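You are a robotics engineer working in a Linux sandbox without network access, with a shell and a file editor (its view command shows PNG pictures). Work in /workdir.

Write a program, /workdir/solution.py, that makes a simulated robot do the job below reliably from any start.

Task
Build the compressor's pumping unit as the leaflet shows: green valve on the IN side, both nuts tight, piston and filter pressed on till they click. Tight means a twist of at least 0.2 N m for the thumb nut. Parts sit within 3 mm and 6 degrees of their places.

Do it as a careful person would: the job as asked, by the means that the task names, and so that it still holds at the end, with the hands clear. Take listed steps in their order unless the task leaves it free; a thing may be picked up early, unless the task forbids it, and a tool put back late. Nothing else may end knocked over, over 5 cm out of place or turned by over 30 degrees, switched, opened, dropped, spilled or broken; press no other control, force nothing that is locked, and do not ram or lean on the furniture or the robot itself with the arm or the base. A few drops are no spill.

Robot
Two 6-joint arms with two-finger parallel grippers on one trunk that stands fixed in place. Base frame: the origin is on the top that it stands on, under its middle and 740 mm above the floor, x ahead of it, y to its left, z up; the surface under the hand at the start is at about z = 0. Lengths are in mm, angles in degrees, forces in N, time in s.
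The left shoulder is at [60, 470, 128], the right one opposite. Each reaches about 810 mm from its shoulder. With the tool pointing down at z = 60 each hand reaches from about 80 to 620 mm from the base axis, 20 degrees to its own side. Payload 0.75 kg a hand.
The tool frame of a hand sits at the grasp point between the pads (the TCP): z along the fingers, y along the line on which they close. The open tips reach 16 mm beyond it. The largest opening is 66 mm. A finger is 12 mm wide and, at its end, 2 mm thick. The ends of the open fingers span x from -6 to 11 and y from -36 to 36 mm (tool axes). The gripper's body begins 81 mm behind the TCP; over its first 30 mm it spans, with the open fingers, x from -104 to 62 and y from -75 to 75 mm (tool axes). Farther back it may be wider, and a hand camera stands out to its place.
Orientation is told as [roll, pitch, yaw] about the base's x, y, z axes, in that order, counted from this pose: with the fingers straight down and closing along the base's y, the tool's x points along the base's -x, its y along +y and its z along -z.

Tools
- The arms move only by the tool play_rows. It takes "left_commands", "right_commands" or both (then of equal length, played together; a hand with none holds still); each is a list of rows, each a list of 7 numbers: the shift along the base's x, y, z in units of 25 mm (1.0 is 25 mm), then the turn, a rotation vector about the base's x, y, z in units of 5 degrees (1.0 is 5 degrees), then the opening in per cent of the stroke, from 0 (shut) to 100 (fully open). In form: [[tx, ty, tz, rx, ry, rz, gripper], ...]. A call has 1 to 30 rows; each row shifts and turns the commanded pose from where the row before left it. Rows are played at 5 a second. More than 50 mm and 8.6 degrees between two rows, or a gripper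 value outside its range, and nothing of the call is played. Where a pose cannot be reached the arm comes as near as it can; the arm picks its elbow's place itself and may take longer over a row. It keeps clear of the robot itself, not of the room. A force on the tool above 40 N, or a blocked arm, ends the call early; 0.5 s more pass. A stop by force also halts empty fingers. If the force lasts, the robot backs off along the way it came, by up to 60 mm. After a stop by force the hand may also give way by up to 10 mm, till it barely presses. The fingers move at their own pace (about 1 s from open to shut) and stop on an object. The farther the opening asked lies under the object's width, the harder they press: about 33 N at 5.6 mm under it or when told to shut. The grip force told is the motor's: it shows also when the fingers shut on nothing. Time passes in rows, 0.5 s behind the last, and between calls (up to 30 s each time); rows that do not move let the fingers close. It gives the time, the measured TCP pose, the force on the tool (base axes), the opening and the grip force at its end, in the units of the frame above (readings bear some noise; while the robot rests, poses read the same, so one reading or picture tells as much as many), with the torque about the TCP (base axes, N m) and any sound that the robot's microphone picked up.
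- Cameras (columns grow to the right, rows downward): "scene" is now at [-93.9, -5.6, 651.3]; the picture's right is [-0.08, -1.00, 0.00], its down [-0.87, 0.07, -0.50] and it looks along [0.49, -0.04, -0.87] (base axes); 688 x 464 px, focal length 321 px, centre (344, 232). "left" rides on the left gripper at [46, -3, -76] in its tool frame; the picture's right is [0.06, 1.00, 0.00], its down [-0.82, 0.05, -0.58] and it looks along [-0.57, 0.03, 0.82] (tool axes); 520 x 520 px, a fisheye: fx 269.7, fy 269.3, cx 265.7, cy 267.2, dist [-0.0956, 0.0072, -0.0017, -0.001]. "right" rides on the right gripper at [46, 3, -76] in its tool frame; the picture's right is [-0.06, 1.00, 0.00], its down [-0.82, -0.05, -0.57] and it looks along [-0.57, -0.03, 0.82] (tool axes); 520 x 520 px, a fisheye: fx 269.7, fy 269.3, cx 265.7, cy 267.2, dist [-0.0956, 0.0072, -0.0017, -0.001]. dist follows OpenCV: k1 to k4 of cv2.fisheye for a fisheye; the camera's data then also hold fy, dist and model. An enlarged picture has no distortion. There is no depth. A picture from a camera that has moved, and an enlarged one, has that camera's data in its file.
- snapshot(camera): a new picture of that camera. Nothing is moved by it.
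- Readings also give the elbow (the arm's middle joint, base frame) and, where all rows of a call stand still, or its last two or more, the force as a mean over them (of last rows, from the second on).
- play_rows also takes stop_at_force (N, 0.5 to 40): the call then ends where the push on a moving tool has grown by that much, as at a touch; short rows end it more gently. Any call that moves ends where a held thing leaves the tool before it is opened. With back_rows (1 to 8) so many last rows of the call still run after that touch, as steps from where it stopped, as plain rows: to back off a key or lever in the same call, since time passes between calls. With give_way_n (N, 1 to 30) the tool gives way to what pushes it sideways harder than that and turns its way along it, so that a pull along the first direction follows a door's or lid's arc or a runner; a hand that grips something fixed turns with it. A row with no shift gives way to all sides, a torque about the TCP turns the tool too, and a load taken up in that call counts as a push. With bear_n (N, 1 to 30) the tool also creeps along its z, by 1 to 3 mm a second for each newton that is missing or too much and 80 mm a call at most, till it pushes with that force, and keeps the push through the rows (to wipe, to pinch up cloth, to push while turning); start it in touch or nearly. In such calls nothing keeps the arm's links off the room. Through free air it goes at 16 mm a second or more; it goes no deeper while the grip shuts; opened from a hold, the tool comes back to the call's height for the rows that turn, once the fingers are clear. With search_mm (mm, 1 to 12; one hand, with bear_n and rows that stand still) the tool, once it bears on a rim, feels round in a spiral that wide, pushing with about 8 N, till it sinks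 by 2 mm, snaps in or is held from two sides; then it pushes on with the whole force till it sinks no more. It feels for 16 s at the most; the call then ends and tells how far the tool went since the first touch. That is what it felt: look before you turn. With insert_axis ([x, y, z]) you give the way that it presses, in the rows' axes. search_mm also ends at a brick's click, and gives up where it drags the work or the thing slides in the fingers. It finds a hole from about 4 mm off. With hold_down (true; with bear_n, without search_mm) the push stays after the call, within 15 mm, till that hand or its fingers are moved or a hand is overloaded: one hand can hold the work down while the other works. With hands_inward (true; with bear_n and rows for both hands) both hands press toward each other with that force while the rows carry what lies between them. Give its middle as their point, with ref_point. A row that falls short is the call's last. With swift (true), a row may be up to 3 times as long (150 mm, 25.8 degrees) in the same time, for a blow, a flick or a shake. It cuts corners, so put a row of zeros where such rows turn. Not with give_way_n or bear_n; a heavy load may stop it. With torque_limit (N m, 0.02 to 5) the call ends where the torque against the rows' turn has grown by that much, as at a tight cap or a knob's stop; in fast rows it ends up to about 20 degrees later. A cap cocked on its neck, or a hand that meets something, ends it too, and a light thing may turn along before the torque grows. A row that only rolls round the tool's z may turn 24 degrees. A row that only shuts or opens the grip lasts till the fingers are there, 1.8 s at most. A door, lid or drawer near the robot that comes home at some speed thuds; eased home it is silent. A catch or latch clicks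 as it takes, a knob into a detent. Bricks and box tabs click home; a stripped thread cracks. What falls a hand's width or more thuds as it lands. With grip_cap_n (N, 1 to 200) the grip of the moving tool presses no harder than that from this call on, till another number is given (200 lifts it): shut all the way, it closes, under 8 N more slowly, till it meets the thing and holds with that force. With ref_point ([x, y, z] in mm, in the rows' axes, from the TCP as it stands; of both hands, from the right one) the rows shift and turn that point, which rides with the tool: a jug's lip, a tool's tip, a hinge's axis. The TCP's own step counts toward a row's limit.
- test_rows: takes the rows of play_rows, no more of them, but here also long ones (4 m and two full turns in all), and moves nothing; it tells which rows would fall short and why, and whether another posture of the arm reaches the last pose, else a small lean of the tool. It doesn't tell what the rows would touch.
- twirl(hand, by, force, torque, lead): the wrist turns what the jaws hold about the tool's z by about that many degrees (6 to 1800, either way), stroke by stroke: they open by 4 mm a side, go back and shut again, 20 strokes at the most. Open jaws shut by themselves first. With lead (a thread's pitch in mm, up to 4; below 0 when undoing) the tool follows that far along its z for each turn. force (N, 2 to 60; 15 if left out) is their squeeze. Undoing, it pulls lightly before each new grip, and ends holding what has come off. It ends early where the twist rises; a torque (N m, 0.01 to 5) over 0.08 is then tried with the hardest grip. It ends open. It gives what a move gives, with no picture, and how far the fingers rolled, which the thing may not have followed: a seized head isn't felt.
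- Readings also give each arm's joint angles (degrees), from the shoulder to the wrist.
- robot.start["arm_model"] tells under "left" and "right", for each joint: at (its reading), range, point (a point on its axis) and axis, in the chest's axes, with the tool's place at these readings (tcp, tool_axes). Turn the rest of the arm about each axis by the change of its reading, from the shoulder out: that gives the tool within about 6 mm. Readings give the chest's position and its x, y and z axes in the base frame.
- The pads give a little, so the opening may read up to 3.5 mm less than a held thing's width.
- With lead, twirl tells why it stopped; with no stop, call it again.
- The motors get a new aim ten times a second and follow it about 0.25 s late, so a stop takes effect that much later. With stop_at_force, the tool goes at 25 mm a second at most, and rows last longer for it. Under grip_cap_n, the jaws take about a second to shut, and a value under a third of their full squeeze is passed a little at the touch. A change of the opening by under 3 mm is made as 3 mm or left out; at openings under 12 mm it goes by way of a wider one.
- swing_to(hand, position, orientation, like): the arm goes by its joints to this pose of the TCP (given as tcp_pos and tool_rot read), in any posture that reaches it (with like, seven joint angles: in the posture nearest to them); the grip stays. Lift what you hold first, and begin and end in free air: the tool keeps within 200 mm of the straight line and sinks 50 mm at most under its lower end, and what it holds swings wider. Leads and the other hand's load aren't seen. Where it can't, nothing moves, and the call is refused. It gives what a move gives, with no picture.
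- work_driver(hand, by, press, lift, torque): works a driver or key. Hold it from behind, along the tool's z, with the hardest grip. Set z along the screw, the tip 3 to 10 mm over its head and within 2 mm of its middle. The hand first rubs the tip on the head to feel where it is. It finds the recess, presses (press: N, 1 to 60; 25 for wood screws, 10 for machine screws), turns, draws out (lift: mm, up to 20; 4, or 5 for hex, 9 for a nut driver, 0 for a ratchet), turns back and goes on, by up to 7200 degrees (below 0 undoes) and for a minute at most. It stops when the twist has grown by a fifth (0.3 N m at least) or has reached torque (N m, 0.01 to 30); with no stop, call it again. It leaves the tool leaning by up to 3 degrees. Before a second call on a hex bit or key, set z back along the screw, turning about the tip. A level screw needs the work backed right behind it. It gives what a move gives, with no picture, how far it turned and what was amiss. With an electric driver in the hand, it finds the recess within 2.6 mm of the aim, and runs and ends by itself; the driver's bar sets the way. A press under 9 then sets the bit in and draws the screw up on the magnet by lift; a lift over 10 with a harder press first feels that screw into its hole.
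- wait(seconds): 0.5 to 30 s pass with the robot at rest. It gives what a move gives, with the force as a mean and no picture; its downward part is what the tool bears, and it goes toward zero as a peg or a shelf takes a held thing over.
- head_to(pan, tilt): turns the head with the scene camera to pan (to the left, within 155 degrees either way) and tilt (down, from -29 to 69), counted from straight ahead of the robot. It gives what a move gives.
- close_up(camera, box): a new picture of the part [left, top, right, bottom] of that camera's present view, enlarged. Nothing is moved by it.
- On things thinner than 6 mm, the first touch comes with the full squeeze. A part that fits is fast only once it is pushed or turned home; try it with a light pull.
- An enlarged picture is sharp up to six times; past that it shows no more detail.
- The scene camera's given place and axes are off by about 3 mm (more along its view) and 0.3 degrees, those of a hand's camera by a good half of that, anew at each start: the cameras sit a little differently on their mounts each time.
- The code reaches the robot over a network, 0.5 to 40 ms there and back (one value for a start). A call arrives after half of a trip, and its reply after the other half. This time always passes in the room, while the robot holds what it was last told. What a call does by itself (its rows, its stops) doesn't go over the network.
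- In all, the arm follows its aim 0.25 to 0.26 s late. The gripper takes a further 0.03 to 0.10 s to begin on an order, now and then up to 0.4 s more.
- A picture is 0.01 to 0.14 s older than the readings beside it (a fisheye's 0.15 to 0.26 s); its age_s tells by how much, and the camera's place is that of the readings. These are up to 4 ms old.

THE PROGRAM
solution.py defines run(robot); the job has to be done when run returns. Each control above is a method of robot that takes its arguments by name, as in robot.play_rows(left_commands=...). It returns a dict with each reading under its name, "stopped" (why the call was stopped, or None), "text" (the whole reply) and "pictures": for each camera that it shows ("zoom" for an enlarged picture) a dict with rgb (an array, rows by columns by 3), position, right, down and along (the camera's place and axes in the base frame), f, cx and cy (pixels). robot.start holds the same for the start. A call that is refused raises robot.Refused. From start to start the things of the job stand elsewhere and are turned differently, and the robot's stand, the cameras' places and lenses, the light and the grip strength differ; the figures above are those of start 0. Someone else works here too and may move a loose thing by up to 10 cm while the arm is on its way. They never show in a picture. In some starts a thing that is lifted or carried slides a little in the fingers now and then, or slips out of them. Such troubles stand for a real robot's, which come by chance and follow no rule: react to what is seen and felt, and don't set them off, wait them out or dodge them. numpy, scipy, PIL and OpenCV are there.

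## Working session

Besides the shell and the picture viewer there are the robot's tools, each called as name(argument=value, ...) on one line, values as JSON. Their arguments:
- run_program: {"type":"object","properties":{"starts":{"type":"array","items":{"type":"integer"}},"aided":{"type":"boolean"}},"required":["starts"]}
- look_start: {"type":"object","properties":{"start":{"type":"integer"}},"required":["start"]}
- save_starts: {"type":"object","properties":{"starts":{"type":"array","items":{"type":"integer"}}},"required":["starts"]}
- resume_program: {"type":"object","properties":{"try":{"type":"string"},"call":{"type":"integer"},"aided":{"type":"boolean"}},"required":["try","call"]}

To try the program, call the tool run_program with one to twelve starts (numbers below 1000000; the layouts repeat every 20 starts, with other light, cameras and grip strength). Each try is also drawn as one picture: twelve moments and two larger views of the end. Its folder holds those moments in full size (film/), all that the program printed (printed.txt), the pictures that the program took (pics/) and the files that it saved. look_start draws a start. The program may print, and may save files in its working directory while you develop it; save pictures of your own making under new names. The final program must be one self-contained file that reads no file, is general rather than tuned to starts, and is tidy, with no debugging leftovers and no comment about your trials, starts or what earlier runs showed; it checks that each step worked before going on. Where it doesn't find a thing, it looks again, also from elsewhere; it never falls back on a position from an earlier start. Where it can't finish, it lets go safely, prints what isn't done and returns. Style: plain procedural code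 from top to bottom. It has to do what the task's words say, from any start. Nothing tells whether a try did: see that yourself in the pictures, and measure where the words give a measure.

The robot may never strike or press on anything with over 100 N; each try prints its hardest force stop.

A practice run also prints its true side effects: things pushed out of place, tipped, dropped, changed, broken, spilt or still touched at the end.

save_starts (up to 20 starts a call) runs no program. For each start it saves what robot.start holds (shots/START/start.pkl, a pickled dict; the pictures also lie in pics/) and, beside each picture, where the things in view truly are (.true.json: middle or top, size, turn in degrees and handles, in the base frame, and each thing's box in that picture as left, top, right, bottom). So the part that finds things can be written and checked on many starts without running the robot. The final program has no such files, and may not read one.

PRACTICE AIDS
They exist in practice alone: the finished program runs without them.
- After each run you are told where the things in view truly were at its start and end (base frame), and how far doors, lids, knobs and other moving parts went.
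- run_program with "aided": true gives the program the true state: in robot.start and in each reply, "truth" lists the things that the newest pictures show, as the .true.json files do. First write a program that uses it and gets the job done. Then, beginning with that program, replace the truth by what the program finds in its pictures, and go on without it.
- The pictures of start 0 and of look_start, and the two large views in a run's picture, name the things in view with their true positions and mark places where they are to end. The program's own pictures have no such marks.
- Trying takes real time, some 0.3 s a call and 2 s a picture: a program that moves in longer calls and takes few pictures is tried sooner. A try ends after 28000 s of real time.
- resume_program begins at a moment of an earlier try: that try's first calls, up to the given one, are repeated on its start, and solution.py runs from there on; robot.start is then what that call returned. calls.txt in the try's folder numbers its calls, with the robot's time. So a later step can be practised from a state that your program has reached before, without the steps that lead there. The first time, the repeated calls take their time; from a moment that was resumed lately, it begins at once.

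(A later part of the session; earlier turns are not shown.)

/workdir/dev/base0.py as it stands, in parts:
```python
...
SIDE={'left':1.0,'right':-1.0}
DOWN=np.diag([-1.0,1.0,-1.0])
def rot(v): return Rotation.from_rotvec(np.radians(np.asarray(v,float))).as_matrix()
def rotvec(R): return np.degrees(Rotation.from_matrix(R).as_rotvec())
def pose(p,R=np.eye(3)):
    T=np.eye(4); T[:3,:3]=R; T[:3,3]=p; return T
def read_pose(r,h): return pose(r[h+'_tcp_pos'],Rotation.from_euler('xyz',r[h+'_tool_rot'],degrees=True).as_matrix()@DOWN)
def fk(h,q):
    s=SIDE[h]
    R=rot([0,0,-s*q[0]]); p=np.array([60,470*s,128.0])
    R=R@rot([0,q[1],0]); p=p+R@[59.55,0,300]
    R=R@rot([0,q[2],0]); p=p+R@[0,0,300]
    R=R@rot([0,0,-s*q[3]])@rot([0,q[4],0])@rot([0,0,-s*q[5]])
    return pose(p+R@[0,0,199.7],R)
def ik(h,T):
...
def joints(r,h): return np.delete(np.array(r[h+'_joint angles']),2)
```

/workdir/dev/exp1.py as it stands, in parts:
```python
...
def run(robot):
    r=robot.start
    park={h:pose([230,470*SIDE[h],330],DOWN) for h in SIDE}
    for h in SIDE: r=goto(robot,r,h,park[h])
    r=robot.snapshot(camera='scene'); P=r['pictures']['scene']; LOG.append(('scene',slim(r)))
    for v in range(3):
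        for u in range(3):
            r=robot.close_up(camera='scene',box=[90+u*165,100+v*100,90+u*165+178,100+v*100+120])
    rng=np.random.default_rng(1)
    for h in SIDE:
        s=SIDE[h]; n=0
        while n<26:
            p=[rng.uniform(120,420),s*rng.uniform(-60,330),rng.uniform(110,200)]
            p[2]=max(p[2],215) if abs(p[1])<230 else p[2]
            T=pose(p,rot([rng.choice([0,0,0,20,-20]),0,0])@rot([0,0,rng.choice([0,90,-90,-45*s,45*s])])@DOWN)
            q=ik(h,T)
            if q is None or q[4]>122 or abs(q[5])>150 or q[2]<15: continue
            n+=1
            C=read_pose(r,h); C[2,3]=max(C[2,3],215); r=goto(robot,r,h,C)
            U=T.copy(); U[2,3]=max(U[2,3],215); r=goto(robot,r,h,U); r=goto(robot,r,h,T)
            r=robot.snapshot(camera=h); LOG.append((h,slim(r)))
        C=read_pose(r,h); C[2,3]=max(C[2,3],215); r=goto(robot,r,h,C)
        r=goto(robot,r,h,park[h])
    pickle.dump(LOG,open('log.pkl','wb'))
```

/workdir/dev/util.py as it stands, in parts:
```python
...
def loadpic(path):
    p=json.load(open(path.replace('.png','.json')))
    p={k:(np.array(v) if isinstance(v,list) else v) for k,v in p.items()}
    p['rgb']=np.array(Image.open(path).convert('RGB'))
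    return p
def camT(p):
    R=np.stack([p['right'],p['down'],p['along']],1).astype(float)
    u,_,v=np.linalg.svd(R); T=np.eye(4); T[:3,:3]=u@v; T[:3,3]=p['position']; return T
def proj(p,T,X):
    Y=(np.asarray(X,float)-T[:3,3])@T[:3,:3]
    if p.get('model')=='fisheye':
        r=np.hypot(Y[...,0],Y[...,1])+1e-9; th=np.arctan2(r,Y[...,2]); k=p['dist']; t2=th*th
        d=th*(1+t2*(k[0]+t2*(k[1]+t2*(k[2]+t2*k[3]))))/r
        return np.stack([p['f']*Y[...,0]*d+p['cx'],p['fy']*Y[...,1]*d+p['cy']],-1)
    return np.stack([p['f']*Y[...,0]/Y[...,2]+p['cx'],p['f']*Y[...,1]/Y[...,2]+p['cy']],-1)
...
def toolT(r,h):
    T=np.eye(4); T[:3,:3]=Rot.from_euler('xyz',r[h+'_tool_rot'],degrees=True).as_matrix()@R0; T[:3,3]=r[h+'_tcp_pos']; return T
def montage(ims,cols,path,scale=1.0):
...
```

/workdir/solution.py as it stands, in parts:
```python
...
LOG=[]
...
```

run_program(starts=[0,3], aided=true)

```text
start 0: the program crashed; ended at 5 s after 12 calls; force stops 0; side effects: none; picture: runs/004_start0/film.png
truly, at the start (base frame, mm): cylinder liner middle [447.0, 167.0, 25.0], turned 58.0 degrees; finned cylinder middle [386.0, 326.0, 23.0], turned 18.0 degrees; valve plate middle [451.0, -27.0, 5.0], turned -94.0 degrees; inlet valve middle [116.0, -75.0, 10.0], turned 42.0 degrees; outlet valve middle [219.0, -205.0, 10.0], turned -43.0 degrees; cylinder head middle [205.0, -332.0, 18.0], turned -13.0 degrees; black spacer middle [298.0, -91.0, 4.0], turned -96.0 degrees; black spacer middle [463.0, -229.0, 4.0], turned -155.0 degrees; piston middle [268.0, 235.0, 14.0], turned 77.0 degrees; thumb nut middle [272.0, -201.0, 7.0], turned 159.0 degrees; thumb nut middle [211.0, -28.0, 7.0], turned -103.0 degrees; intake filter middle [203.0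, -82.0, 15.0], turned -14.0 degrees; pump crankcase middle [330.0, 30.0, 81.0], turned -90.0 degrees; leaflet middle [626.0, 60.0, 133.0], turned -97.0 degrees
truly, at the end (base frame, mm): cylinder liner middle [447.0, 167.0, 25.0], turned 58.0 degrees; finned cylinder middle [386.0, 326.0, 23.0], turned 18.0 degrees; valve plate middle [451.0, -27.0, 5.0], turned -94.0 degrees; inlet valve middle [116.0, -75.0, 10.0], turned 42.0 degrees; outlet valve middle [219.0, -205.0, 10.0], turned -43.0 degrees; cylinder head middle [205.0, -332.0, 18.0], turned -13.0 degrees; black spacer middle [298.0, -91.0, 4.0], turned -96.0 degrees; black spacer middle [463.0, -229.0, 4.0], turned -155.0 degrees; piston middle [268.0, 235.0, 14.0], turned 77.0 degrees; thumb nut middle [272.0, -201.0, 7.0], turned 159.0 degrees; thumb nut middle [211.0, -28.0, 7.0], turned -103.0 degrees; intake filter middle [203.0, -82.0, 15.0], turned -14.0 degrees; pressure gauge middle [290.0, 673.0, 43.0], turned -90.0 degrees; regulator bonnet middle [405.0, 670.0, 32.0], turned -90.0 degrees; wooden stand middle [290.0, 725.0, 11.0], turned -90.0 degrees
Traceback (most recent call last):
  File "solution.py", line 55, in run
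    C=read_pose(r,h); C[2,3]=max(C[2,3],215); r=goto(robot,r,h,C)
  File "solution.py", line 9, in read_pose
    def read_pose(r,h): return pose(r[h+'_tcp_pos'],Rotation.from_euler('xyz',r[h+'_tool_rot'],degrees=True).as_matrix()@DOWN)
                                    ~^^^^^^^^^^^^^^
KeyError: 'left_tcp_pos'

start 3: the program crashed; ended at 5 s after 12 calls; force stops 0; side effects: none; picture: runs/004_start3/film.png
truly, at the start (base frame, mm): cylinder liner middle [251.0, 226.0, 25.0], turned -49.0 degrees; finned cylinder middle [359.0, 438.0, 23.0], turned -170.0 degrees; valve plate middle [219.0, 361.0, 5.0], turned 59.0 degrees; inlet valve middle [132.0, -100.0, 10.0], turned 164.0 degrees; outlet valve middle [269.0, -163.0, 10.0], turned -118.0 degrees; cylinder head middle [91.0, -210.0, 18.0], turned 157.0 degrees; black spacer middle [325.0, -279.0, 4.0], turned 142.0 degrees; black spacer middle [348.0, -73.0, 4.0], turned 167.0 degrees; piston middle [325.0, 269.0, 14.0], turned 48.0 degrees; thumb nut middle [232.0, -66.0, 7.0], turned 81.0 degrees; thumb nut middle [410.0, -1.0, 7.0], turned 142.0 degrees; intake filter middle [183.0, -180.0, 15.0], turned 172.0 degrees; pump crankcase middle [280.0, 80.0, 81.0], turned -90.0 degrees; leaflet middle [576.0, 172.0, 133.0], turned -92.0 degrees
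truly, at the end (base frame, mm): cylinder liner middle [251.0, 226.0, 25.0], turned -49.0 degrees; finned cylinder middle [359.0, 438.0, 23.0], turned -170.0 degrees; valve plate middle [219.0, 361.0, 5.0], turned 59.0 degrees; inlet valve middle [132.0, -100.0, 10.0], turned 164.0 degrees; outlet valve middle [269.0, -163.0, 10.0], turned -118.0 degrees; cylinder head middle [91.0, -210.0, 18.0], turned 157.0 degrees; black spacer middle [325.0, -279.0, 4.0], turned 142.0 degrees; black spacer middle [348.0, -73.0, 4.0], turned 167.0 degrees; piston middle [325.0, 269.0, 14.0], turned 48.0 degrees; thumb nut middle [232.0, -66.0, 7.0], turned 81.0 degrees; thumb nut middle [410.0, -1.0, 7.0], turned 142.0 degrees; intake filter middle [183.0, -180.0, 15.0], turned 172.0 degrees; pressure gauge middle [240.0, 723.0, 43.0], turned -90.0 degrees; regulator bonnet middle [355.0, 720.0, 32.0], turned -90.0 degrees; wooden stand middle [240.0, 775.0, 11.0], turned -90.0 degrees
Traceback (most recent call last):
  File "solution.py", line 55, in run
    C=read_pose(r,h); C[2,3]=max(C[2,3],215); r=goto(robot,r,h,C)
  File "solution.py", line 9, in read_pose
    def read_pose(r,h): return pose(r[h+'_tcp_pos'],Rotation.from_euler('xyz',r[h+'_tool_rot'],degrees=True).as_matrix()@DOWN)
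                                    ~^^^^^^^^^^^^^^
KeyError: 'left_tcp_pos'
```

```bash
cd /workdir; ls runs; ls runs/*start3 ; ls runs/*start3/pics | grep png | tr '\n' ' '
```

```text
002_start0
003_start0
004_start0
004_start3
calls.txt
film
film.png
pics
printed.txt
solution.py
000_left.png 000_right.png 000_scene.png 004_scene.png 005_zoom.png 006_zoom.png 007_zoom.png 008_zoom.png 009_zoom.png 010_zoom.png 011_zoom.png 012_zoom.png 013_zoom.png 
```

```bash
cd /workdir && sed -i "s/r=robot.snapshot(camera='scene'); P=r\['pictures'\]\['scene'\]; LOG.append(('scene',slim(r)))/s=robot.snapshot(camera='scene'); LOG.append(('scene',slim(r),slim(s)))/; s/r=robot.close_up(/robot.close_up(/; s/r=robot.snapshot(camera=h); LOG.append((h,slim(r)))/LOG.append((h,slim(r),slim(robot.snapshot(camera=h))))/" dev/exp1.py; cat dev/base0.py dev/exp1.py > solution.py
```

```text
(no output)
```

run_program(starts=[0,3], aided=true)

```text
start 0: the program ran to its end; ended at 235 s after 224 calls; force stops 0; side effects: none; picture: runs/005_start0/film.png
truly, at the start (base frame, mm): cylinder liner middle [447.0, 167.0, 25.0], turned 58.0 degrees; finned cylinder middle [386.0, 326.0, 23.0], turned 18.0 degrees; valve plate middle [451.0, -27.0, 5.0], turned -94.0 degrees; inlet valve middle [116.0, -75.0, 10.0], turned 42.0 degrees; outlet valve middle [219.0, -205.0, 10.0], turned -43.0 degrees; cylinder head middle [205.0, -332.0, 18.0], turned -13.0 degrees; black spacer middle [298.0, -91.0, 4.0], turned -96.0 degrees; black spacer middle [463.0, -229.0, 4.0], turned -155.0 degrees; piston middle [268.0, 235.0, 14.0], turned 77.0 degrees; thumb nut middle [272.0, -201.0, 7.0], turned 159.0 degrees; thumb nut middle [211.0, -28.0, 7.0], turned -103.0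 degrees; intake filter middle [203.0, -82.0, 15.0], turned -14.0 degrees; pump crankcase middle [330.0, 30.0, 81.0], turned -90.0 degrees; leaflet middle [626.0, 60.0, 133.0], turned -97.0 degrees
truly, at the end (base frame, mm): cylinder liner middle [447.0, 167.0, 25.0], turned 58.0 degrees; finned cylinder middle [386.0, 326.0, 23.0], turned 18.0 degrees; valve plate middle [451.0, -27.0, 5.0], turned -94.0 degrees; inlet valve middle [116.0, -75.0, 10.0], turned 42.0 degrees; outlet valve middle [219.0, -205.0, 10.0], turned -43.0 degrees; cylinder head middle [205.0, -332.0, 18.0], turned -13.0 degrees; black spacer middle [298.0, -91.0, 4.0], turned -96.0 degrees; black spacer middle [463.0, -229.0, 4.0], turned -155.0 degrees; piston middle [268.0, 235.0, 14.0], turned 77.0 degrees; thumb nut middle [272.0, -201.0, 7.0], turned 159.0 degrees; thumb nut middle [211.0, -28.0, 7.0], turned -103.0 degrees; intake filter middle [203.0, -82.0, 15.0], turned -14.0 degrees; pressure gauge middle [290.0, 673.0, 43.0], turned -90.0 degrees; regulator bonnet middle [405.0, 670.0, 32.0], turned -90.0 degrees; wooden stand middle [290.0, 725.0, 11.0], turned -90.0 degrees

start 3: the program ran to its end; ended at 236 s after 224 calls; force stops 0; side effects: none; picture: runs/005_start3/film.png
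truly, at the start (base frame, mm): cylinder liner middle [251.0, 226.0, 25.0], turned -49.0 degrees; finned cylinder middle [359.0, 438.0, 23.0], turned -170.0 degrees; valve plate middle [219.0, 361.0, 5.0], turned 59.0 degrees; inlet valve middle [132.0, -100.0, 10.0], turned 164.0 degrees; outlet valve middle [269.0, -163.0, 10.0], turned -118.0 degrees; cylinder head middle [91.0, -210.0, 18.0], turned 157.0 degrees; black spacer middle [325.0, -279.0, 4.0], turned 142.0 degrees; black spacer middle [348.0, -73.0, 4.0], turned 167.0 degrees; piston middle [325.0, 269.0, 14.0], turned 48.0 degrees; thumb nut middle [232.0, -66.0, 7.0], turned 81.0 degrees; thumb nut middle [410.0, -1.0, 7.0], turned 142.0 degrees; intake filter middle [183.0, -180.0, 15.0], turned 172.0 degrees; pump crankcase middle [280.0, 80.0, 81.0], turned -90.0 degrees; leaflet middle [576.0, 172.0, 133.0], turned -92.0 degrees
truly, at the end (base frame, mm): cylinder liner middle [251.0, 226.0, 25.0], turned -49.0 degrees; finned cylinder middle [359.0, 438.0, 23.0], turned -170.0 degrees; valve plate middle [219.0, 361.0, 5.0], turned 59.0 degrees; inlet valve middle [132.0, -100.0, 10.0], turned 164.0 degrees; outlet valve middle [269.0, -163.0, 10.0], turned -118.0 degrees; cylinder head middle [91.0, -210.0, 18.0], turned 157.0 degrees; black spacer middle [325.0, -279.0, 4.0], turned 142.0 degrees; black spacer middle [348.0, -73.0, 4.0], turned 167.0 degrees; piston middle [325.0, 269.0, 14.0], turned 48.0 degrees; thumb nut middle [232.0, -66.0, 7.0], turned 81.0 degrees; thumb nut middle [410.0, -1.0, 7.0], turned 142.0 degrees; intake filter middle [183.0, -180.0, 15.0], turned 172.0 degrees; pressure gauge middle [240.0, 723.0, 43.0], turned -90.0 degrees; regulator bonnet middle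 [355.0, 720.0, 32.0], turned -90.0 degrees; wooden stand middle [240.0, 775.0, 11.0], turned -90.0 degrees
```

```bash
cd /workdir; ls runs/005_start3; python3 -c "
import sys; sys.path.insert(0,'dev')
from util import *
L=pickle.load(open('runs/005_start3/log.pkl','rb')); print(L[1][2].keys(), L[1][2]['truth'][:2] if isinstance(L[1][2]['truth'],list) else str(L[1][2]['truth'])[:600])
fs=sorted(glob.glob('runs/005_start3/pics/*zoom.png'))
montage(fs,3,'/tmp/a.png',0.66)
"
```

```text
calls.txt
film
film.png
log.pkl
pics
printed.txt
solution.py
dict_keys(['stopped', 'taken', 'truth']) [{'name': 'cylinder liner', 'centre': [251.0, 226.0, 25.0], 'size': [38.0, 38.0, 50.0], 'yaw': -49.0, 'tilt': 0, 'foot_top_z': [0.0, 50.0]}, {'name': 'finned cylinder', 'centre': [359.0, 438.0, 23.0], 'size': [88.0, 52.0, 46.0], 'yaw': -170.0, 'tilt': 0, 'foot_top_z': [0.0, 46.0]}]
```

View /tmp/a.png

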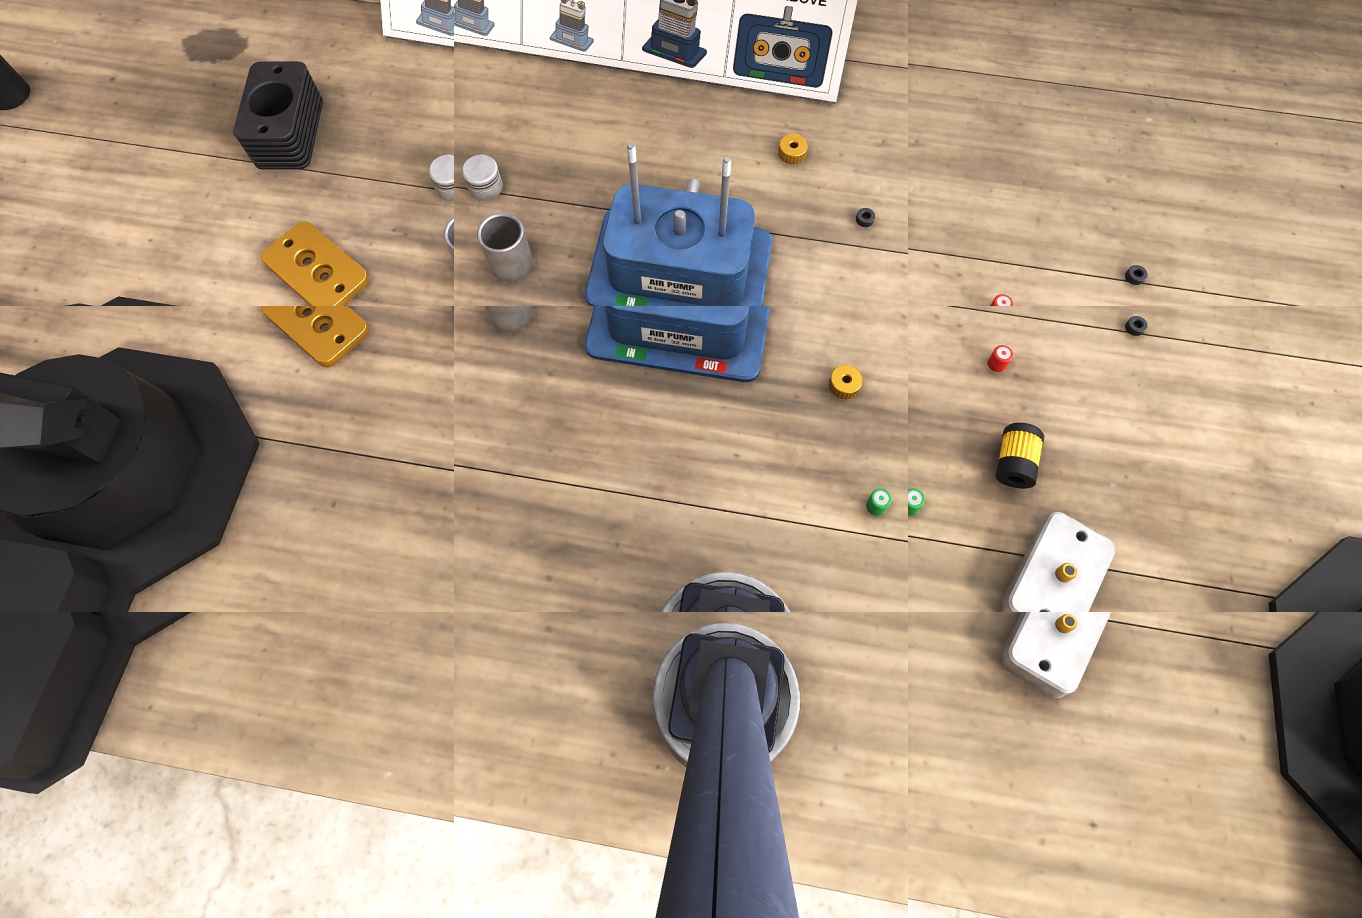

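```bash
cd /workdir && cat > dev/tex.py <<'E'
import sys; sys.path.insert(0,'/workdir/dev')
from util import *
X0,Y0,NX,NY=-120,-600,720,1200
GX,GY=np.meshgrid(X0+np.arange(NX),Y0+np.arange(NY),indexing='ij')
G=np.stack([GX,GY,0*GX],-1).astype(np.float32)
def rectify(p,T,G=G):
    u=proj(p,T,G).astype(np.float32); H,W=p['rgb'].shape[:2]
    ok=(u[...,0]>1)&(u[...,1]>1)&(u[...,0]<W-2)&(u[...,1]<H-2)
    Y=(G-T[:3,3])@T[:3,2]; ok&=Y>0
    if p.get('model')=='fisheye': ok&=np.hypot(u[...,0]-p['cx'],u[...,1]-p['cy'])<250
    return cv2.remap(p['rgb'],u[...,0],u[...,1],cv2.INTER_LINEAR),ok
def mosaic(ps):
    acc=np.zeros((NX,NY,3)); w=np.zeros((NX,NY))
    for p in ps:
        im,ok=rectify(p,camT(p)); acc+=im*ok[...,None]; w+=ok
    return (acc/np.maximum(w,1)[...,None]).astype(np.uint8),w>0
def grain(im,ok):
    f=im.astype(np.float32)+4; l=np.log(f); g=l.mean(-1)
    c1=l[...,0]-l[...,2]; c2=l[...,1]-(l[...,0]+l[...,2])/2
    br=ok&(g>np.median(g[ok])-0.5)
    m1,m2,mg=np.median(c1[br]),np.median(c2[br]),np.median(g[br])
    wood=ok&(abs(cv2.GaussianBlur(c1,(0,0),1.5)-m1)<0.2)&(abs(cv2.GaussianBlur(c2,(0,0),1.5)-m2)<0.08)&(cv2.GaussianBlur(g,(0,0),2)>mg-0.8)
    wood=cv2.erode(wood.astype(np.uint8),np.ones((7,7))).astype(np.float32)
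    b=lambda s:cv2.GaussianBlur(g*wood,(0,0),s)/(cv2.GaussianBlur(wood,(0,0),s)+1e-3)
    d=b(1.5)-b(6)
    return np.clip(d,-0.08,0.08)*wood,wood
def locate(p,M,Mw,T):
    for rng in (36,6,3):
        im,ok=rectify(p,T); ok&=np.hypot(GX-T[0,3],GY-T[1,3])<1.3*T[2,3]
        A,Aw=grain(im,ok); P=[];Q=[]
        h=30
        for i in range(h+rng,NX-h-rng,24):
            for j in range(h+rng,NY-h-rng,24):
                if Aw[i-h:i+h,j-h:j+h].mean()<0.7 or Mw[i-h:i+h,j-h:j+h].mean()<0.6: continue
                s=cv2.matchTemplate(M[i-h-rng:i+h+rng,j-h-rng:j+h+rng],A[i-h:i+h,j-h:j+h],cv2.TM_CCOEFF_NORMED)
                a,b=np.unravel_index(s.argmax(),s.shape)
                if s[a,b]<0.4 or min(a,b)==0 or max(a,b)==2*rng: continue
                da=0.5*(s[a-1,b]-s[a+1,b])/(s[a-1,b]-2*s[a,b]+s[a+1,b]); db=0.5*(s[a,b-1]-s[a,b+1])/(s[a,b-1]-2*s[a,b]+s[a,b+1])
                P.append([X0+i-.5,Y0+j-.5,0]); Q.append([X0+i-.5+a+da-rng,Y0+j-.5+b+db-rng,0])
        if len(P)<8: return None,0,0
        P=np.array(P);Q=np.array(Q); rays=(P-T[:3,3])
        def mk(x):
            U=T.copy(); U[:3,:3]=Rot.from_rotvec(np.radians(x[3:])).as_matrix()@T[:3,:3]; U[:3,3]+=x[:3]; return U
        def f(x):
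            d=Rot.from_rotvec(np.radians(x[3:])).apply(rays); o=T[:3,3]+x[:3]
            return (((o-d*(o[2]/d[:,2:]))-Q)[:,:2]*[1,0.5]).ravel()
        s=least_squares(f,np.zeros(6),loss='soft_l1',f_scale=1); s=least_squares(f,s.x,loss='cauchy',f_scale=1 if rng>10 else .3); T=mk(s.x)
    return T,len(P),np.median(abs(s.fun))
if __name__=='__main__':
    np.set_printoptions(precision=1,suppress=True,linewidth=160)
    for d in sys.argv[1:]:
        L=pickle.load(open(d+'/log.pkl','rb'))
        im,ok=mosaic([loadpic(f) for f in sorted(glob.glob(d+'/pics/*zoom.png'))]); M,Mw=grain(im,ok)
        Image.fromarray(im[::-1,::-1]).save('/tmp/a.png'); out=[]
        fs=sorted(glob.glob(d+'/pics/*left.png')+glob.glob(d+'/pics/*right.png'))[2:]
        for f,(h,r,s) in zip(fs,L[1:]):
            p=loadpic(f); T0=camT(p); T,n,e=locate(p,M,Mw,T0)
            if T is None: continue
            Tt=toolT(r,h); Tn=T@np.linalg.inv(T0)@Tt
            out.append((h,r,Tt,Tn,n,e,T0,T,f))
        pickle.dump(out,open(d+'/loc.pkl','wb'))
E
time python3 dev/tex.py runs/005_start0 runs/005_start3; python3 -c "
import sys; sys.path.insert(0,'dev')
from util import *
np.set_printoptions(precision=1,suppress=True,linewidth=160)
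for h,r,Tt,Tn,n,e,*_ in pickle.load(open('runs/005_start3/loc.pkl','rb'))[::2]:
    print(h[0],np.round(np.delete(r[h+'_joint angles'],2)),Tn[:3,3]-Tt[:3,3],np.degrees(Rot.from_matrix(Tn[:3,:3]@Tt[:3,:3].T).as_rotvec()),n,'%.2f'%e)
"
```

```text
l [ 24. -19. 132.  21.  60.  59.] [-1.3  1.3  5.1] [ 2.5 -1.5 -2.7] 103 0.12
l [ 63.  32.  48.   9.  82. -26.] [-2.1 -2.1 -0.9] [ 1.2 -3.  -1.2] 207 0.12
l [ 56.  36.  41.  -0. 104. 101.] [ 1.4 -4.6  0.6] [ 2.  -1.9 -1.2] 167 0.12
l [ 55. -33. 133.   0.  80.  54.] [5.2 0.1 8.5] [ 1.6 -2.2 -2.2] 148 0.10
l [77. -5. 98.  0. 87. 78.] [ 3.  -2.9  0.5] [ 0.5 -2.6 -2. ] 229 0.12
l [40. 11. 81. 16. 76. -8.] [ 0.6 -1.   0.1] [ 2.2 -1.9 -1.7] 112 0.18
l [ 61. -19. 128.   0.  70.  61.] [ 4.  -1.9  9.2] [ 1.4 -2.5 -2.7] 123 0.11
l [ 27.  -2. 112.  -0.  70. -63.] [ 3.4 -1.4  8.1] [ 2.5 -1.6 -2.6] 105 0.14
l [ 33.  -9. 108.  -0.  81.  78.] [ 2.8 -0.4  6.4] [ 2.3 -1.7 -2.3] 162 0.11
l [ 70.  33.  47.  -8. 119.  67.] [ 1.  -3.   2.6] [ 0.8 -2.1 -1.2] 177 0.12
l [55. 17. 70.  0. 94. 10.] [ 1.  -2.  -0.3] [ 1.2 -2.5 -1.7] 192 0.15
l [ 65.  -5. 108.  -9.  95.  66.] [ 4.1 -2.3 11.3] [ 1.  -2.2 -2.5] 155 0.09
l [ 41.  -8. 110.   0.  79. 131.] [ 3.2 -1.5 12.5] [ 2.1 -1.4 -2.3] 174 0.15
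r [ 24.   6.  93.  19.  72. -26.] [ 0.9 -6.5 13.8] [-1.9 -0.6  1.2] 183 0.09
r [76. -2. 94.  0. 87. 76.] [ 2.8 -2.2  1.1] [-0.4 -1.5  0.8] 277 0.10
r [ 62.  -6. 119. -10.  84.  19.] [ 3.5 -2.5 14.4] [-0.2 -1.9  1.5] 149 0.09
r [ 51. -14. 118. -12.  91.   8.] [ 3.8 -2.9 14.4] [-1.1 -0.8  1.2] 183 0.08
r [ 61. -21. 123. -10.  96. -29.] [ 3.3 -1.1 18.2] [-1.1 -0.9  1.2] 221 0.12
r [ 77. -15. 111.   5.  65. -15.] [ 1.1 -0.9 -0.1] [-0.7 -2.   1.3] 176 0.15
r [77. 13. 76.  2. 93.  2.] [ 0.5 -1.   0.2] [-0.1 -1.9  1. ] 221 0.13
r [ 54. -10. 123.   0.  67. 144.] [ 1.6 -2.4 15.7] [-1.5 -1.6  1.9] 134 0.09
r [59. 18. 69.  0. 94. 14.] [ 0.4 -2.2  3.1] [-0.9 -1.4  0.9] 280 0.11
r [ 53.   3. 101. -12.  92.  10.] [ 3.8 -1.3 14.3] [-1.4 -1.6  1.5] 225 0.10
r [ 68. -17. 110.   0.  87.  67.] [ 2.7 -3.6  1.8] [-0.6 -1.5  1. ] 243 0.10
r [ 46.   4.  94. -14.  97.  46.] [ 2.1 -3.5 12.7] [-1.3 -1.9  1.4] 191 0.08
r [44.  7. 83.  0. 90. 44.] [ 1.6 -2.4  1.5] [-0.8 -1.6  1. ] 244 0.10
real	0m56.949s
user	0m55.424s
sys	0m2.296s
```

```bash
cd /workdir && sed -i "s/r=goto(robot,r,h,T)$/r=goto(robot,r,h,T); r=robot.wait(seconds=0.5)/; s/np.random.default_rng(1)/np.random.default_rng(2)/" dev/exp1.py; grep -n wait dev/exp1.py; cat dev/base0.py dev/exp1.py > solution.py
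```

```text
29:            U=T.copy(); U[2,3]=max(U[2,3],215); r=goto(robot,r,h,U); r=goto(robot,r,h,T); r=robot.wait(seconds=0.5)
```

run_program(starts=[0,3,8])

```text
start 0: the program ran to its end; ended at 272 s after 276 calls; force stops 0; side effects: none; picture: runs/006_start0/film.png
truly, at the start (base frame, mm): cylinder liner middle [447.0, 167.0, 25.0], turned 58.0 degrees; finned cylinder middle [386.0, 326.0, 23.0], turned 18.0 degrees; valve plate middle [451.0, -27.0, 5.0], turned -94.0 degrees; inlet valve middle [116.0, -75.0, 10.0], turned 42.0 degrees; outlet valve middle [219.0, -205.0, 10.0], turned -43.0 degrees; cylinder head middle [205.0, -332.0, 18.0], turned -13.0 degrees; black spacer middle [298.0, -91.0, 4.0], turned -96.0 degrees; black spacer middle [463.0, -229.0, 4.0], turned -155.0 degrees; piston middle [268.0, 235.0, 14.0], turned 77.0 degrees; thumb nut middle [272.0, -201.0, 7.0], turned 159.0 degrees; thumb nut middle [211.0, -28.0, 7.0], turned -103.0 degrees; intake filter middle [203.0, -82.0, 15.0], turned -14.0 degrees; pump crankcase middle [330.0, 30.0, 81.0], turned -90.0 degrees; leaflet middle [626.0, 60.0, 133.0], turned -97.0 degrees
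truly, at the end (base frame, mm): cylinder liner middle [447.0, 167.0, 25.0], turned 58.0 degrees; finned cylinder middle [386.0, 326.0, 23.0], turned 18.0 degrees; valve plate middle [451.0, -27.0, 5.0], turned -94.0 degrees; inlet valve middle [116.0, -75.0, 10.0], turned 42.0 degrees; outlet valve middle [219.0, -205.0, 10.0], turned -43.0 degrees; cylinder head middle [205.0, -332.0, 18.0], turned -13.0 degrees; black spacer middle [298.0, -91.0, 4.0], turned -96.0 degrees; black spacer middle [463.0, -229.0, 4.0], turned -155.0 degrees; piston middle [268.0, 235.0, 14.0], turned 77.0 degrees; thumb nut middle [272.0, -201.0, 7.0], turned 159.0 degrees; thumb nut middle [211.0, -28.0, 7.0], turned -103.0 degrees; intake filter middle [203.0, -82.0, 15.0], turned -14.0 degrees; pressure gauge middle [290.0, 673.0, 43.0], turned -90.0 degrees; regulator bonnet middle [405.0, 670.0, 32.0], turned -90.0 degrees; wooden stand middle [290.0, 725.0, 11.0], turned -90.0 degrees

start 3: the program ran to its end; ended at 271 s after 276 calls; force stops 0; side effects: none; picture: runs/006_start3/film.png
truly, at the start (base frame, mm): cylinder liner middle [251.0, 226.0, 25.0], turned -49.0 degrees; finned cylinder middle [359.0, 438.0, 23.0], turned -170.0 degrees; valve plate middle [219.0, 361.0, 5.0], turned 59.0 degrees; inlet valve middle [132.0, -100.0, 10.0], turned 164.0 degrees; outlet valve middle [269.0, -163.0, 10.0], turned -118.0 degrees; cylinder head middle [91.0, -210.0, 18.0], turned 157.0 degrees; black spacer middle [325.0, -279.0, 4.0], turned 142.0 degrees; black spacer middle [348.0, -73.0, 4.0], turned 167.0 degrees; piston middle [325.0, 269.0, 14.0], turned 48.0 degrees; thumb nut middle [232.0, -66.0, 7.0], turned 81.0 degrees;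 thumb nut middle [410.0, -1.0, 7.0], turned 142.0 degrees; intake filter middle [183.0, -180.0, 15.0], turned 172.0 degrees; pump crankcase middle [280.0, 80.0, 81.0], turned -90.0 degrees; leaflet middle [576.0, 172.0, 133.0], turned -92.0 degrees
truly, at the end (base frame, mm): cylinder liner middle [251.0, 226.0, 25.0], turned -49.0 degrees; finned cylinder middle [359.0, 438.0, 23.0], turned -170.0 degrees; valve plate middle [219.0, 361.0, 5.0], turned 59.0 degrees; inlet valve middle [132.0, -100.0, 10.0], turned 164.0 degrees; outlet valve middle [269.0, -163.0, 10.0], turned -118.0 degrees; cylinder head middle [91.0, -210.0, 18.0], turned 157.0 degrees; black spacer middle [325.0, -279.0, 4.0], turned 142.0 degrees; black spacer middle [348.0, -73.0, 4.0], turned 167.0 degrees; piston middle [325.0, 269.0, 14.0], turned 48.0 degrees; thumb nut middle [232.0, -66.0, 7.0], turned 81.0 degrees; thumb nut middle [410.0, -1.0, 7.0], turned 142.0 degrees; intake filter middle [183.0, -180.0, 15.0], turned 172.0 degrees; pressure gauge middle [240.0, 723.0, 43.0], turned -90.0 degrees; regulator bonnet middle [355.0, 720.0, 32.0], turned -90.0 degrees; wooden stand middle [240.0, 775.0, 11.0], turned -90.0 degrees

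start 8: the program ran to its end; ended at 279 s after 276 calls; force stops 0; side effects: none; picture: runs/006_start8/film.png
truly, at the start (base frame, mm): cylinder liner middle [236.0, 152.0, 25.0], turned -22.0 degrees; finned cylinder middle [427.0, 205.0, 23.0], turned -116.0 degrees; valve plate middle [334.0, 245.0, 5.0], turned -100.0 degrees; inlet valve middle [272.0, -154.0, 10.0], turned 91.0 degrees; outlet valve middle [510.0, 65.0, 10.0], turned 118.0 degrees; cylinder head middle [391.0, -176.0, 18.0], turned -92.0 degrees; black spacer middle [321.0, -158.0, 4.0], turned 163.0 degrees; black spacer middle [238.0, -36.0, 4.0], turned 58.0 degrees; piston middle [493.0, 308.0, 14.0], turned 17.0 degrees; thumb nut middle [149.0, -69.0, 7.0], turned -76.0 degrees; thumb nut middle [340.0, -354.0, 7.0], turned -24.0 degrees; intake filter middle [440.0, 106.0, 15.0], turned -121.0 degrees; pump crankcase middle [330.0, 30.0, 81.0], turned -90.0 degrees; leaflet middle [652.0, -26.0, 133.0], turned -89.0 degrees
truly, at the end (base frame, mm): cylinder liner middle [236.0, 152.0, 25.0], turned -22.0 degrees; finned cylinder middle [427.0, 205.0, 23.0], turned -116.0 degrees; valve plate middle [334.0, 245.0, 5.0], turned -100.0 degrees; inlet valve middle [272.0, -154.0, 10.0], turned 91.0 degrees; outlet valve middle [510.0, 65.0, 10.0], turned 118.0 degrees; cylinder head middle [391.0, -176.0, 18.0], turned -92.0 degrees; black spacer middle [321.0, -158.0, 4.0], turned 163.0 degrees; black spacer middle [238.0, -36.0, 4.0], turned 58.0 degrees; piston middle [493.0, 308.0, 14.0], turned 17.0 degrees; thumb nut middle [149.0, -69.0, 7.0], turned -76.0 degrees; thumb nut middle [340.0, -354.0, 7.0], turned -24.0 degrees; intake filter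 middle [440.0, 106.0, 15.0], turned -121.0 degrees; pressure gauge middle [290.0, 673.0, 43.0], turned -90.0 degrees; regulator bonnet middle [405.0, 670.0, 32.0], turned -90.0 degrees; wooden stand middle [290.0, 725.0, 11.0], turned -90.0 degrees; blue coupler middle [290.0, 777.0, 34.0], turned -90.0 degrees
```

```bash
cd /workdir; python3 dev/tex.py runs/006_start0 runs/006_start3 & python3 dev/tex.py runs/006_start8; wait
cat > dev/fitkin.py <<'E'
import sys; sys.path.insert(0,'/workdir/dev')
from util import *
from base0 import *
np.set_printoptions(precision=2,suppress=True,linewidth=160)
def se(x): return pose(x[:3],rot(x[3:6]))
def ikk(h,T,r):
    q=ik(h,T); return q
for d in sys.argv[1:]:
    D=pickle.load(open(d+'/loc.pkl','rb'))
    for h in SIDE:
        E=[e for e in D if e[0]==h]
        Q=[ik(h,e[2]) for e in E]
        def res(x,mode):
            o=[]
            for e,q in zip(E,Q):
                dq=x[:6].copy()
                if mode>=2:
                    dq[1]+=x[18]*np.sin(np.radians(q[1]+11))+x[19]*np.sin(np.radians(q[1]+q[2])); dq[2]+=x[20]*np.sin(np.radians(q[1]+q[2])); dq[4]+=x[21]*np.sin(np.radians(q[1]+q[2]+q[4]))
                T=fk(h,q+dq)@np.linalg.inv(fk(h,q))@e[2]
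                if mode>=1: T=se(x[6:12])@T
                T=T@se(x[12:18])
                o+=list(T[:3,3]-e[3][:3,3])+list(3*rotvec(T[:3,:3]@e[3][:3,:3].T))
            return np.r_[o,x[:6]*0.05,x[6:9]*.05,x[9:12]*.3,x[12:15]*.1,x[15:18]*.3,x[18:]*.05]
        for mode in (0,1,2):
            s=least_squares(res,np.zeros(22),args=(mode,)); R=s.fun[:6*len(E)].reshape(-1,6)/[1,1,1,3,3,3]
            print(d[-6:],h,mode,'rms',R.std(0),'dq',s.x[:6],('base %s'%s.x[6:12]) if mode else '','tool',s.x[12:18],s.x[18:] if mode==2 else '')
E
python3 dev/fitkin.py runs/006_start0 runs/006_start3 runs/006_start8
```

```text
start0 left 0 rms [3.28 2.11 0.43 0.16 0.23 0.11] dq [ 2.35  0.07  0.75 -2.62 -1.64  0.92]  tool [-0.03  0.84 -1.88 -0.24 -0.14 -0.03] 
start0 left 1 rms [0.64 0.45 0.52 0.08 0.06 0.07] dq [ 1.5  -0.57 -0.07 -2.86 -0.47 -0.55] base [-4.25 -8.85 -7.62  0.3   0.21  0.69] tool [ 0.36  2.   -1.19 -0.03 -0.1   0.02] 
start0 left 2 rms [0.54 0.42 0.35 0.1  0.09 0.08] dq [ 1.52 -1.76 -0.53 -2.95 -0.42 -0.48] base [-4.14 -9.68 -7.78  0.2   0.23  0.64] tool [ 0.33  1.92 -1.6  -0.04 -0.06  0.01] [ 0.28  0.98  0.61 -0.38]
start0 right 0 rms [1.13 2.16 2.37 0.21 0.35 0.07] dq [ 2.11 -0.67  1.49 -3.22 -1.38  0.84]  tool [-2.01 -1.6   2.28 -0.09 -0.52  0.02] 
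start0 right 1 rms [0.71 0.49 0.45 0.09 0.09 0.05] dq [ 1.9  -0.15 -0.23 -3.22 -1.14 -0.22] base [-3.85 -2.17 -7.04 -0.51  0.03 -0.88] tool [-3.28 -1.96  1.98 -0.05 -0.23 -0.01] 
start0 right 2 rms [0.58 0.51 0.38 0.06 0.11 0.07] dq [ 1.92 -2.59  1.43 -3.29 -0.99 -0.17] base [-3.76 -1.46 -8.09 -0.42  0.06 -0.84] tool [-3.31 -1.98  1.24 -0.03 -0.23 -0.  ] [ 0.24  2.28 -1.68 -0.41]
start3 left 0 rms [1.05 0.43 0.82 0.06 0.1  0.05] dq [ 1.25  0.34 -0.31 -2.67 -0.43 -0.6 ]  tool [ 0.04  0.63 -0.86 -0.25  0.11  0.02] 
start3 left 1 rms [0.32 0.22 0.27 0.04 0.07 0.04] dq [ 0.97 -0.17  0.14 -2.76 -0.37 -0.88] base [-0.65 -3.83  0.56  0.05  0.1   0.01] tool [ 0.33  0.96  0.38 -0.19  0.08  0.02] 
start3 left 2 rms [0.3  0.22 0.23 0.05 0.07 0.05] dq [ 0.97  0.59 -0.19 -2.74 -0.43 -0.89] base [-0.69 -3.54  0.74  0.09  0.11  0.03] tool [ 0.35  0.97  0.44 -0.18  0.06  0.02] [-0.1  -0.7   0.33  0.05]Traceback (most recent call last):
  File "/workdir/dev/fitkin.py", line 25, in <module>
    s=least_squares(res,np.zeros(22),args=(mode,)); R=s.fun[:6*len(E)].reshape(-1,6)/[1,1,1,3,3,3]
    return func(*args, **kwargs)
    vector_fun = VectorFunction(
        fun_wrapped,
    ...<6 lines>...
        workers=workers
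    )
    self._update_fun()
    ~~~~~~~~~~~~~~~~^^
    self.f = self.fun_wrapped(xp_copy(self.x))
             ~~~~~~~~~~~~~~~~^^^^^^^^^^^^^^^^^
    return np.atleast_1d(self.fun(x))
                         ~~~~~~~~^^^
    return self.f(x, *self.args, **self.kwargs)
           ~~~~~~^^^^^^^^^^^^^^^^^^^^^^^^^^^^^^
  File "/workdir/dev/fitkin.py", line 19, in res
    T=fk(h,q+dq)@np.linalg.inv(fk(h,q))@e[2]
           ~^~~
TypeError: unsupported operand type(s) for +: 'NoneType' and 'float'
```

```bash
cd /workdir; sed -i 's/Q=\[ik(h,e\[2\]) for e in E\]/Q=[joints(e[1],h) for e in E]/; s/for mode in (0,1,2)/for mode in (1,2)/' dev/fitkin.py; python3 dev/fitkin.py runs/006_start0 runs/006_start3 runs/006_start8 | sed 's/  */ /g'
```

```text
start0 left 1 rms [0.63 0.45 0.53 0.08 0.06 0.07] dq [ 1.5 -0.57 -0.07 -2.86 -0.47 -0.63] base [-4.25 -8.84 -7.66 0.3 0.21 0.69] tool [ 0.36 2. -1.2 -0.03 -0.1 -0.07] 
start0 left 2 rms [0.54 0.42 0.35 0.1 0.09 0.07] dq [ 1.52 -1.77 -0.53 -2.95 -0.42 -0.55] base [-4.14 -9.67 -7.81 0.2 0.23 0.64] tool [ 0.33 1.91 -1.59 -0.04 -0.06 -0.06] [ 0.28 0.99 0.61 -0.37]
start0 right 1 rms [0.7 0.49 0.45 0.09 0.09 0.05] dq [ 1.9 -0.15 -0.23 -3.21 -1.14 -0.21] base [-3.84 -2.17 -7.05 -0.51 0.03 -0.88] tool [-3.27 -1.96 1.97 -0.05 -0.23 -0.02] 
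start0 right 2 rms [0.58 0.51 0.38 0.06 0.11 0.07] dq [ 1.92 -2.54 1.37 -3.29 -0.99 -0.24] base [-3.76 -1.45 -8.09 -0.42 0.06 -0.84] tool [-3.31 -1.98 1.24 -0.03 -0.23 0.06] [ 0.24 2.24 -1.62 -0.41]
start3 left 1 rms [0.32 0.23 0.27 0.04 0.07 0.04] dq [ 0.97 -0.17 0.14 -2.76 -0.37 -0.79] base [-0.65 -3.83 0.57 0.05 0.1 0.01] tool [ 0.34 0.95 0.39 -0.19 0.08 0.1 ] 
start3 left 2 rms [0.3 0.22 0.23 0.05 0.07 0.05] dq [ 0.97 0.57 -0.15 -2.74 -0.42 -0.79] base [-0.69 -3.54 0.73 0.09 0.11 0.03] tool [ 0.35 0.97 0.45 -0.18 0.06 0.12] [-0.1 -0.68 0.29 0.05]
start3 right 1 rms [0.4 0.44 0.26 0.06 0.05 0.06] dq [ 0.76 0.48 -0.1 -1.87 -0.57 -0.73] base [-0.25 -3.42 1.89 -0.03 -0.2 -0.13] tool [-0.02 -0.16 -0.83 -0.09 -0.02 0.32] 
start3 right 2 rms [0.37 0.44 0.24 0.08 0.06 0.06] dq [ 0.76 1.36 -0.73 -1.85 -0.62 -0.73] base [-0.29 -3.64 1.98 -0.06 -0.2 -0.15] tool [-0.01 -0.15 -0.84 -0.09 -0.02 0.3 ] [-0.08 -0.84 0.65 -0. ]
start8 left 1 rms [0.47 0.51 0.46 0.06 0.08 0.08] dq [-0.05 0.64 0.34 -0.81 -0.11 2.61] base [ 1.79 4.21 4.79 -0. -0.5 -0.29] tool [ 1.72 0.51 -2.74 -0.13 -0.16 0.23] 
start8 left 2 rms [0.39 0.47 0.35 0.1 0.06 0.09] dq [-0.07 2.24 0.34 -0.74 -0.19 2.51] base [ 1.7 4.83 5.27 0.08 -0.51 -0.25] tool [ 1.74 0.57 -2.29 -0.12 -0.21 0.19] [-0.22 -1.46 -0.06 0.32]
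start8 right 1 rms [0.25 0.28 0.32 0.07 0.07 0.06] dq [ 1.47 0.53 0.1 -4.19 -1.34 4.21] base [-0.95 4.85 -0.65 -0.04 -0.61 -0.04] tool [-1.96 0.36 4.09 -0.2 -0.11 0.06] 
start8 right 2 rms [0.28 0.26 0.28 0.07 0.07 0.06] dq [ 1.46 0.41 1.19 -4.18 -1.3 4.22] base [-0.84 4.91 -1.36 -0.05 -0.61 -0.01] tool [-1.98 0.36 3.77 -0.2 -0.12 0.06] [ 0.04 0.05 -1.09 -0.12]
```

```bash
cd /workdir
cat > dev/exp2.py <<'E'
def run(robot):
    r=robot.start; h='left'; LOG=[]
    S={'cmd':read_pose(r,h)}
    def play(Ts,tag):
        rows=[]; C=S['cmd']
        for T in Ts:
            rows.append(list((T[:3,3]-C[:3,3])/25)+list(rotvec(T[:3,:3]@C[:3,:3].T)/5)+[100]); C=T
        r=robot.play_rows(left_commands=rows); S['cmd']=C
        LOG.append((tag,C.copy(),read_pose(r,h),joints(r,h),r[h+'_ft_force'],r[h+'_ft_torque'],r['stopped'])); return r
    def line(T,n):
        C=S['cmd']; w=rotvec(T[:3,:3]@C[:3,:3].T)
        return [pose(C[:3,3]+(T[:3,3]-C[:3,3])*k/n,rot(w*k/n)@C[:3,:3]) for k in range(1,n+1)]
    rng=np.random.default_rng(0)
    for pi,(p,yaw) in enumerate((([330,30,205],-90),([280,80,205],-90),([250,280,90],0))):
        T=pose(p,rot([0,0,yaw])@DOWN); q=ik(h,T)
        play(line(T,14)+[T],(pi,'go'))
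        for amp in (2,1,0.5):
            for k in range(2):
                for sg in (1,-1):
                    s=np.array([1,1,-1,1,1,1])*sg if k else np.ones(6)*sg
                    U=fk(h,q+amp*s); play([U,U],(pi,'step',amp))
        for mode in range(3):
            for k in range(4):
                U=fk(h,q+rng.choice([-1,1],6)*1.0); play([U,U],(pi,'off'))
                sg=rng.choice([-1,1],6)
                if mode==0: seq=[a*(-1)**i for i,a in enumerate(np.linspace(0.9,0.1,9)) for _ in range(2)]
                if mode==1: seq=[a*(-1)**i for i,a in enumerate(np.linspace(1.0,0.1,14))]
                if mode==2: seq=[a*(-1)**i for i,a in enumerate(np.linspace(0.8,0.2,7))]
                play([fk(h,q+a*sg) for a in seq]+[T],(pi,'dither',mode))
    pickle.dump(LOG,open('log.pkl','wb'))
E
cat dev/base0.py dev/exp2.py > solution.py
```

```text
(no output)
```

run_program(starts=[0])

```text
start 0: the program crashed; ended at 4 s after 3 calls; force stops 0; side effects: none; picture: runs/007_start0/film.png
truly, at the start (base frame, mm): cylinder liner middle [447.0, 167.0, 25.0], turned 58.0 degrees; finned cylinder middle [386.0, 326.0, 23.0], turned 18.0 degrees; valve plate middle [451.0, -27.0, 5.0], turned -94.0 degrees; inlet valve middle [116.0, -75.0, 10.0], turned 42.0 degrees; outlet valve middle [219.0, -205.0, 10.0], turned -43.0 degrees; cylinder head middle [205.0, -332.0, 18.0], turned -13.0 degrees; black spacer middle [298.0, -91.0, 4.0], turned -96.0 degrees; black spacer middle [463.0, -229.0, 4.0], turned -155.0 degrees; piston middle [268.0, 235.0, 14.0], turned 77.0 degrees; thumb nut middle [272.0, -201.0, 7.0], turned 159.0 degrees; thumb nut middle [211.0, -28.0, 7.0], turned -103.0 degrees; intake filter middle [203.0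, -82.0, 15.0], turned -14.0 degrees; pump crankcase middle [330.0, 30.0, 81.0], turned -90.0 degrees; leaflet middle [626.0, 60.0, 133.0], turned -97.0 degrees
truly, at the end (base frame, mm): cylinder liner middle [447.0, 167.0, 25.0], turned 58.0 degrees; finned cylinder middle [386.0, 326.0, 23.0], turned 18.0 degrees; valve plate middle [451.0, -27.0, 5.0], turned -94.0 degrees; inlet valve middle [116.0, -75.0, 10.0], turned 42.0 degrees; outlet valve middle [219.0, -205.0, 10.0], turned -43.0 degrees; cylinder head middle [205.0, -332.0, 18.0], turned -13.0 degrees; black spacer middle [298.0, -91.0, 4.0], turned -96.0 degrees; black spacer middle [463.0, -229.0, 4.0], turned -155.0 degrees; piston middle [268.0, 235.0, 14.0], turned 77.0 degrees; thumb nut middle [272.0, -201.0, 7.0], turned 159.0 degrees; thumb nut middle [211.0, -28.0, 7.0], turned -103.0 degrees; intake filter middle [203.0, -82.0, 15.0], turned -14.0 degrees; pump crankcase middle [330.0, 30.0, 81.0], turned -90.0 degrees; leaflet middle [626.0, 60.0, 133.0], turned -97.0 degrees
Traceback (most recent call last):
  File "solution.py", line 48, in run
    U=fk(h,q+amp*s); play([U,U],(pi,'step',amp))
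                     ~~~~^^^^^^^^^^^^^^^^^^^^^^^
  File "solution.py", line 35, in play
    r=robot.play_rows(left_commands=rows); S['cmd']=C
Refused: row 1 steps farther than a row can; nothing moved
```

```bash
cd /workdir; cat > /tmp/t.py <<'E'
import sys; sys.path.insert(0,'/workdir/dev')
from base0 import *
import glob
np.set_printoptions(precision=2,suppress=True,linewidth=160)
L=pickle.load(open(sorted(glob.glob('runs/*'))[-1]+'/log.pkl','rb'))
h='left'
for pi in range(3):
    for amp in (2,1,.5):
        E=[e for e in L if e[0]==(pi,'step',amp)]
        d=np.array([ik(h,e[1])-ik(h,e[2]) for e in E])
        print(pi,amp,'w',(d[0]-d[1])/2,(d[2]-d[3])/2,'mid',(d[0]+d[1])/2)
    for m in range(3):
        E=[e for e in L if e[0]==(pi,'dither',m)]
        d=np.array([np.r_[e[2][:3,3]-e[1][:3,3],rotvec(e[2][:3,:3]@e[1][:3,:3].T)] for e in E])
        print(pi,'dither',m,'mean',d.mean(0),'sd',d.std(0,ddof=1),'F',np.mean([e[4] for e in E],0))
E
python3 /tmp/t.py | sed 's/  */ /g'
```

```text
Traceback (most recent call last):
  File "/tmp/t.py", line 5, in <module>
    L=pickle.load(open(sorted(glob.glob('runs/*'))[-1]+'/log.pkl','rb'))
                  ~~~~^^^^^^^^^^^^^^^^^^^^^^^^^^^^^^^^^^^^^^^^^^^^^^^^^
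FileNotFoundError: [Errno 2] No such file or directory: 'runs/007_start0/log.pkl'
```

```bash
cd /workdir && sed -i "s/play(\[U,U\],(pi,'step',amp))/play(line(U,4)+[U],(pi,'step',amp))/; s/play(\[U,U\],(pi,'off'))/play(line(U,2)+[U],(pi,'off'))/" dev/exp2.py; cat dev/base0.py dev/exp2.py > solution.py
```

```text
(no output)
```

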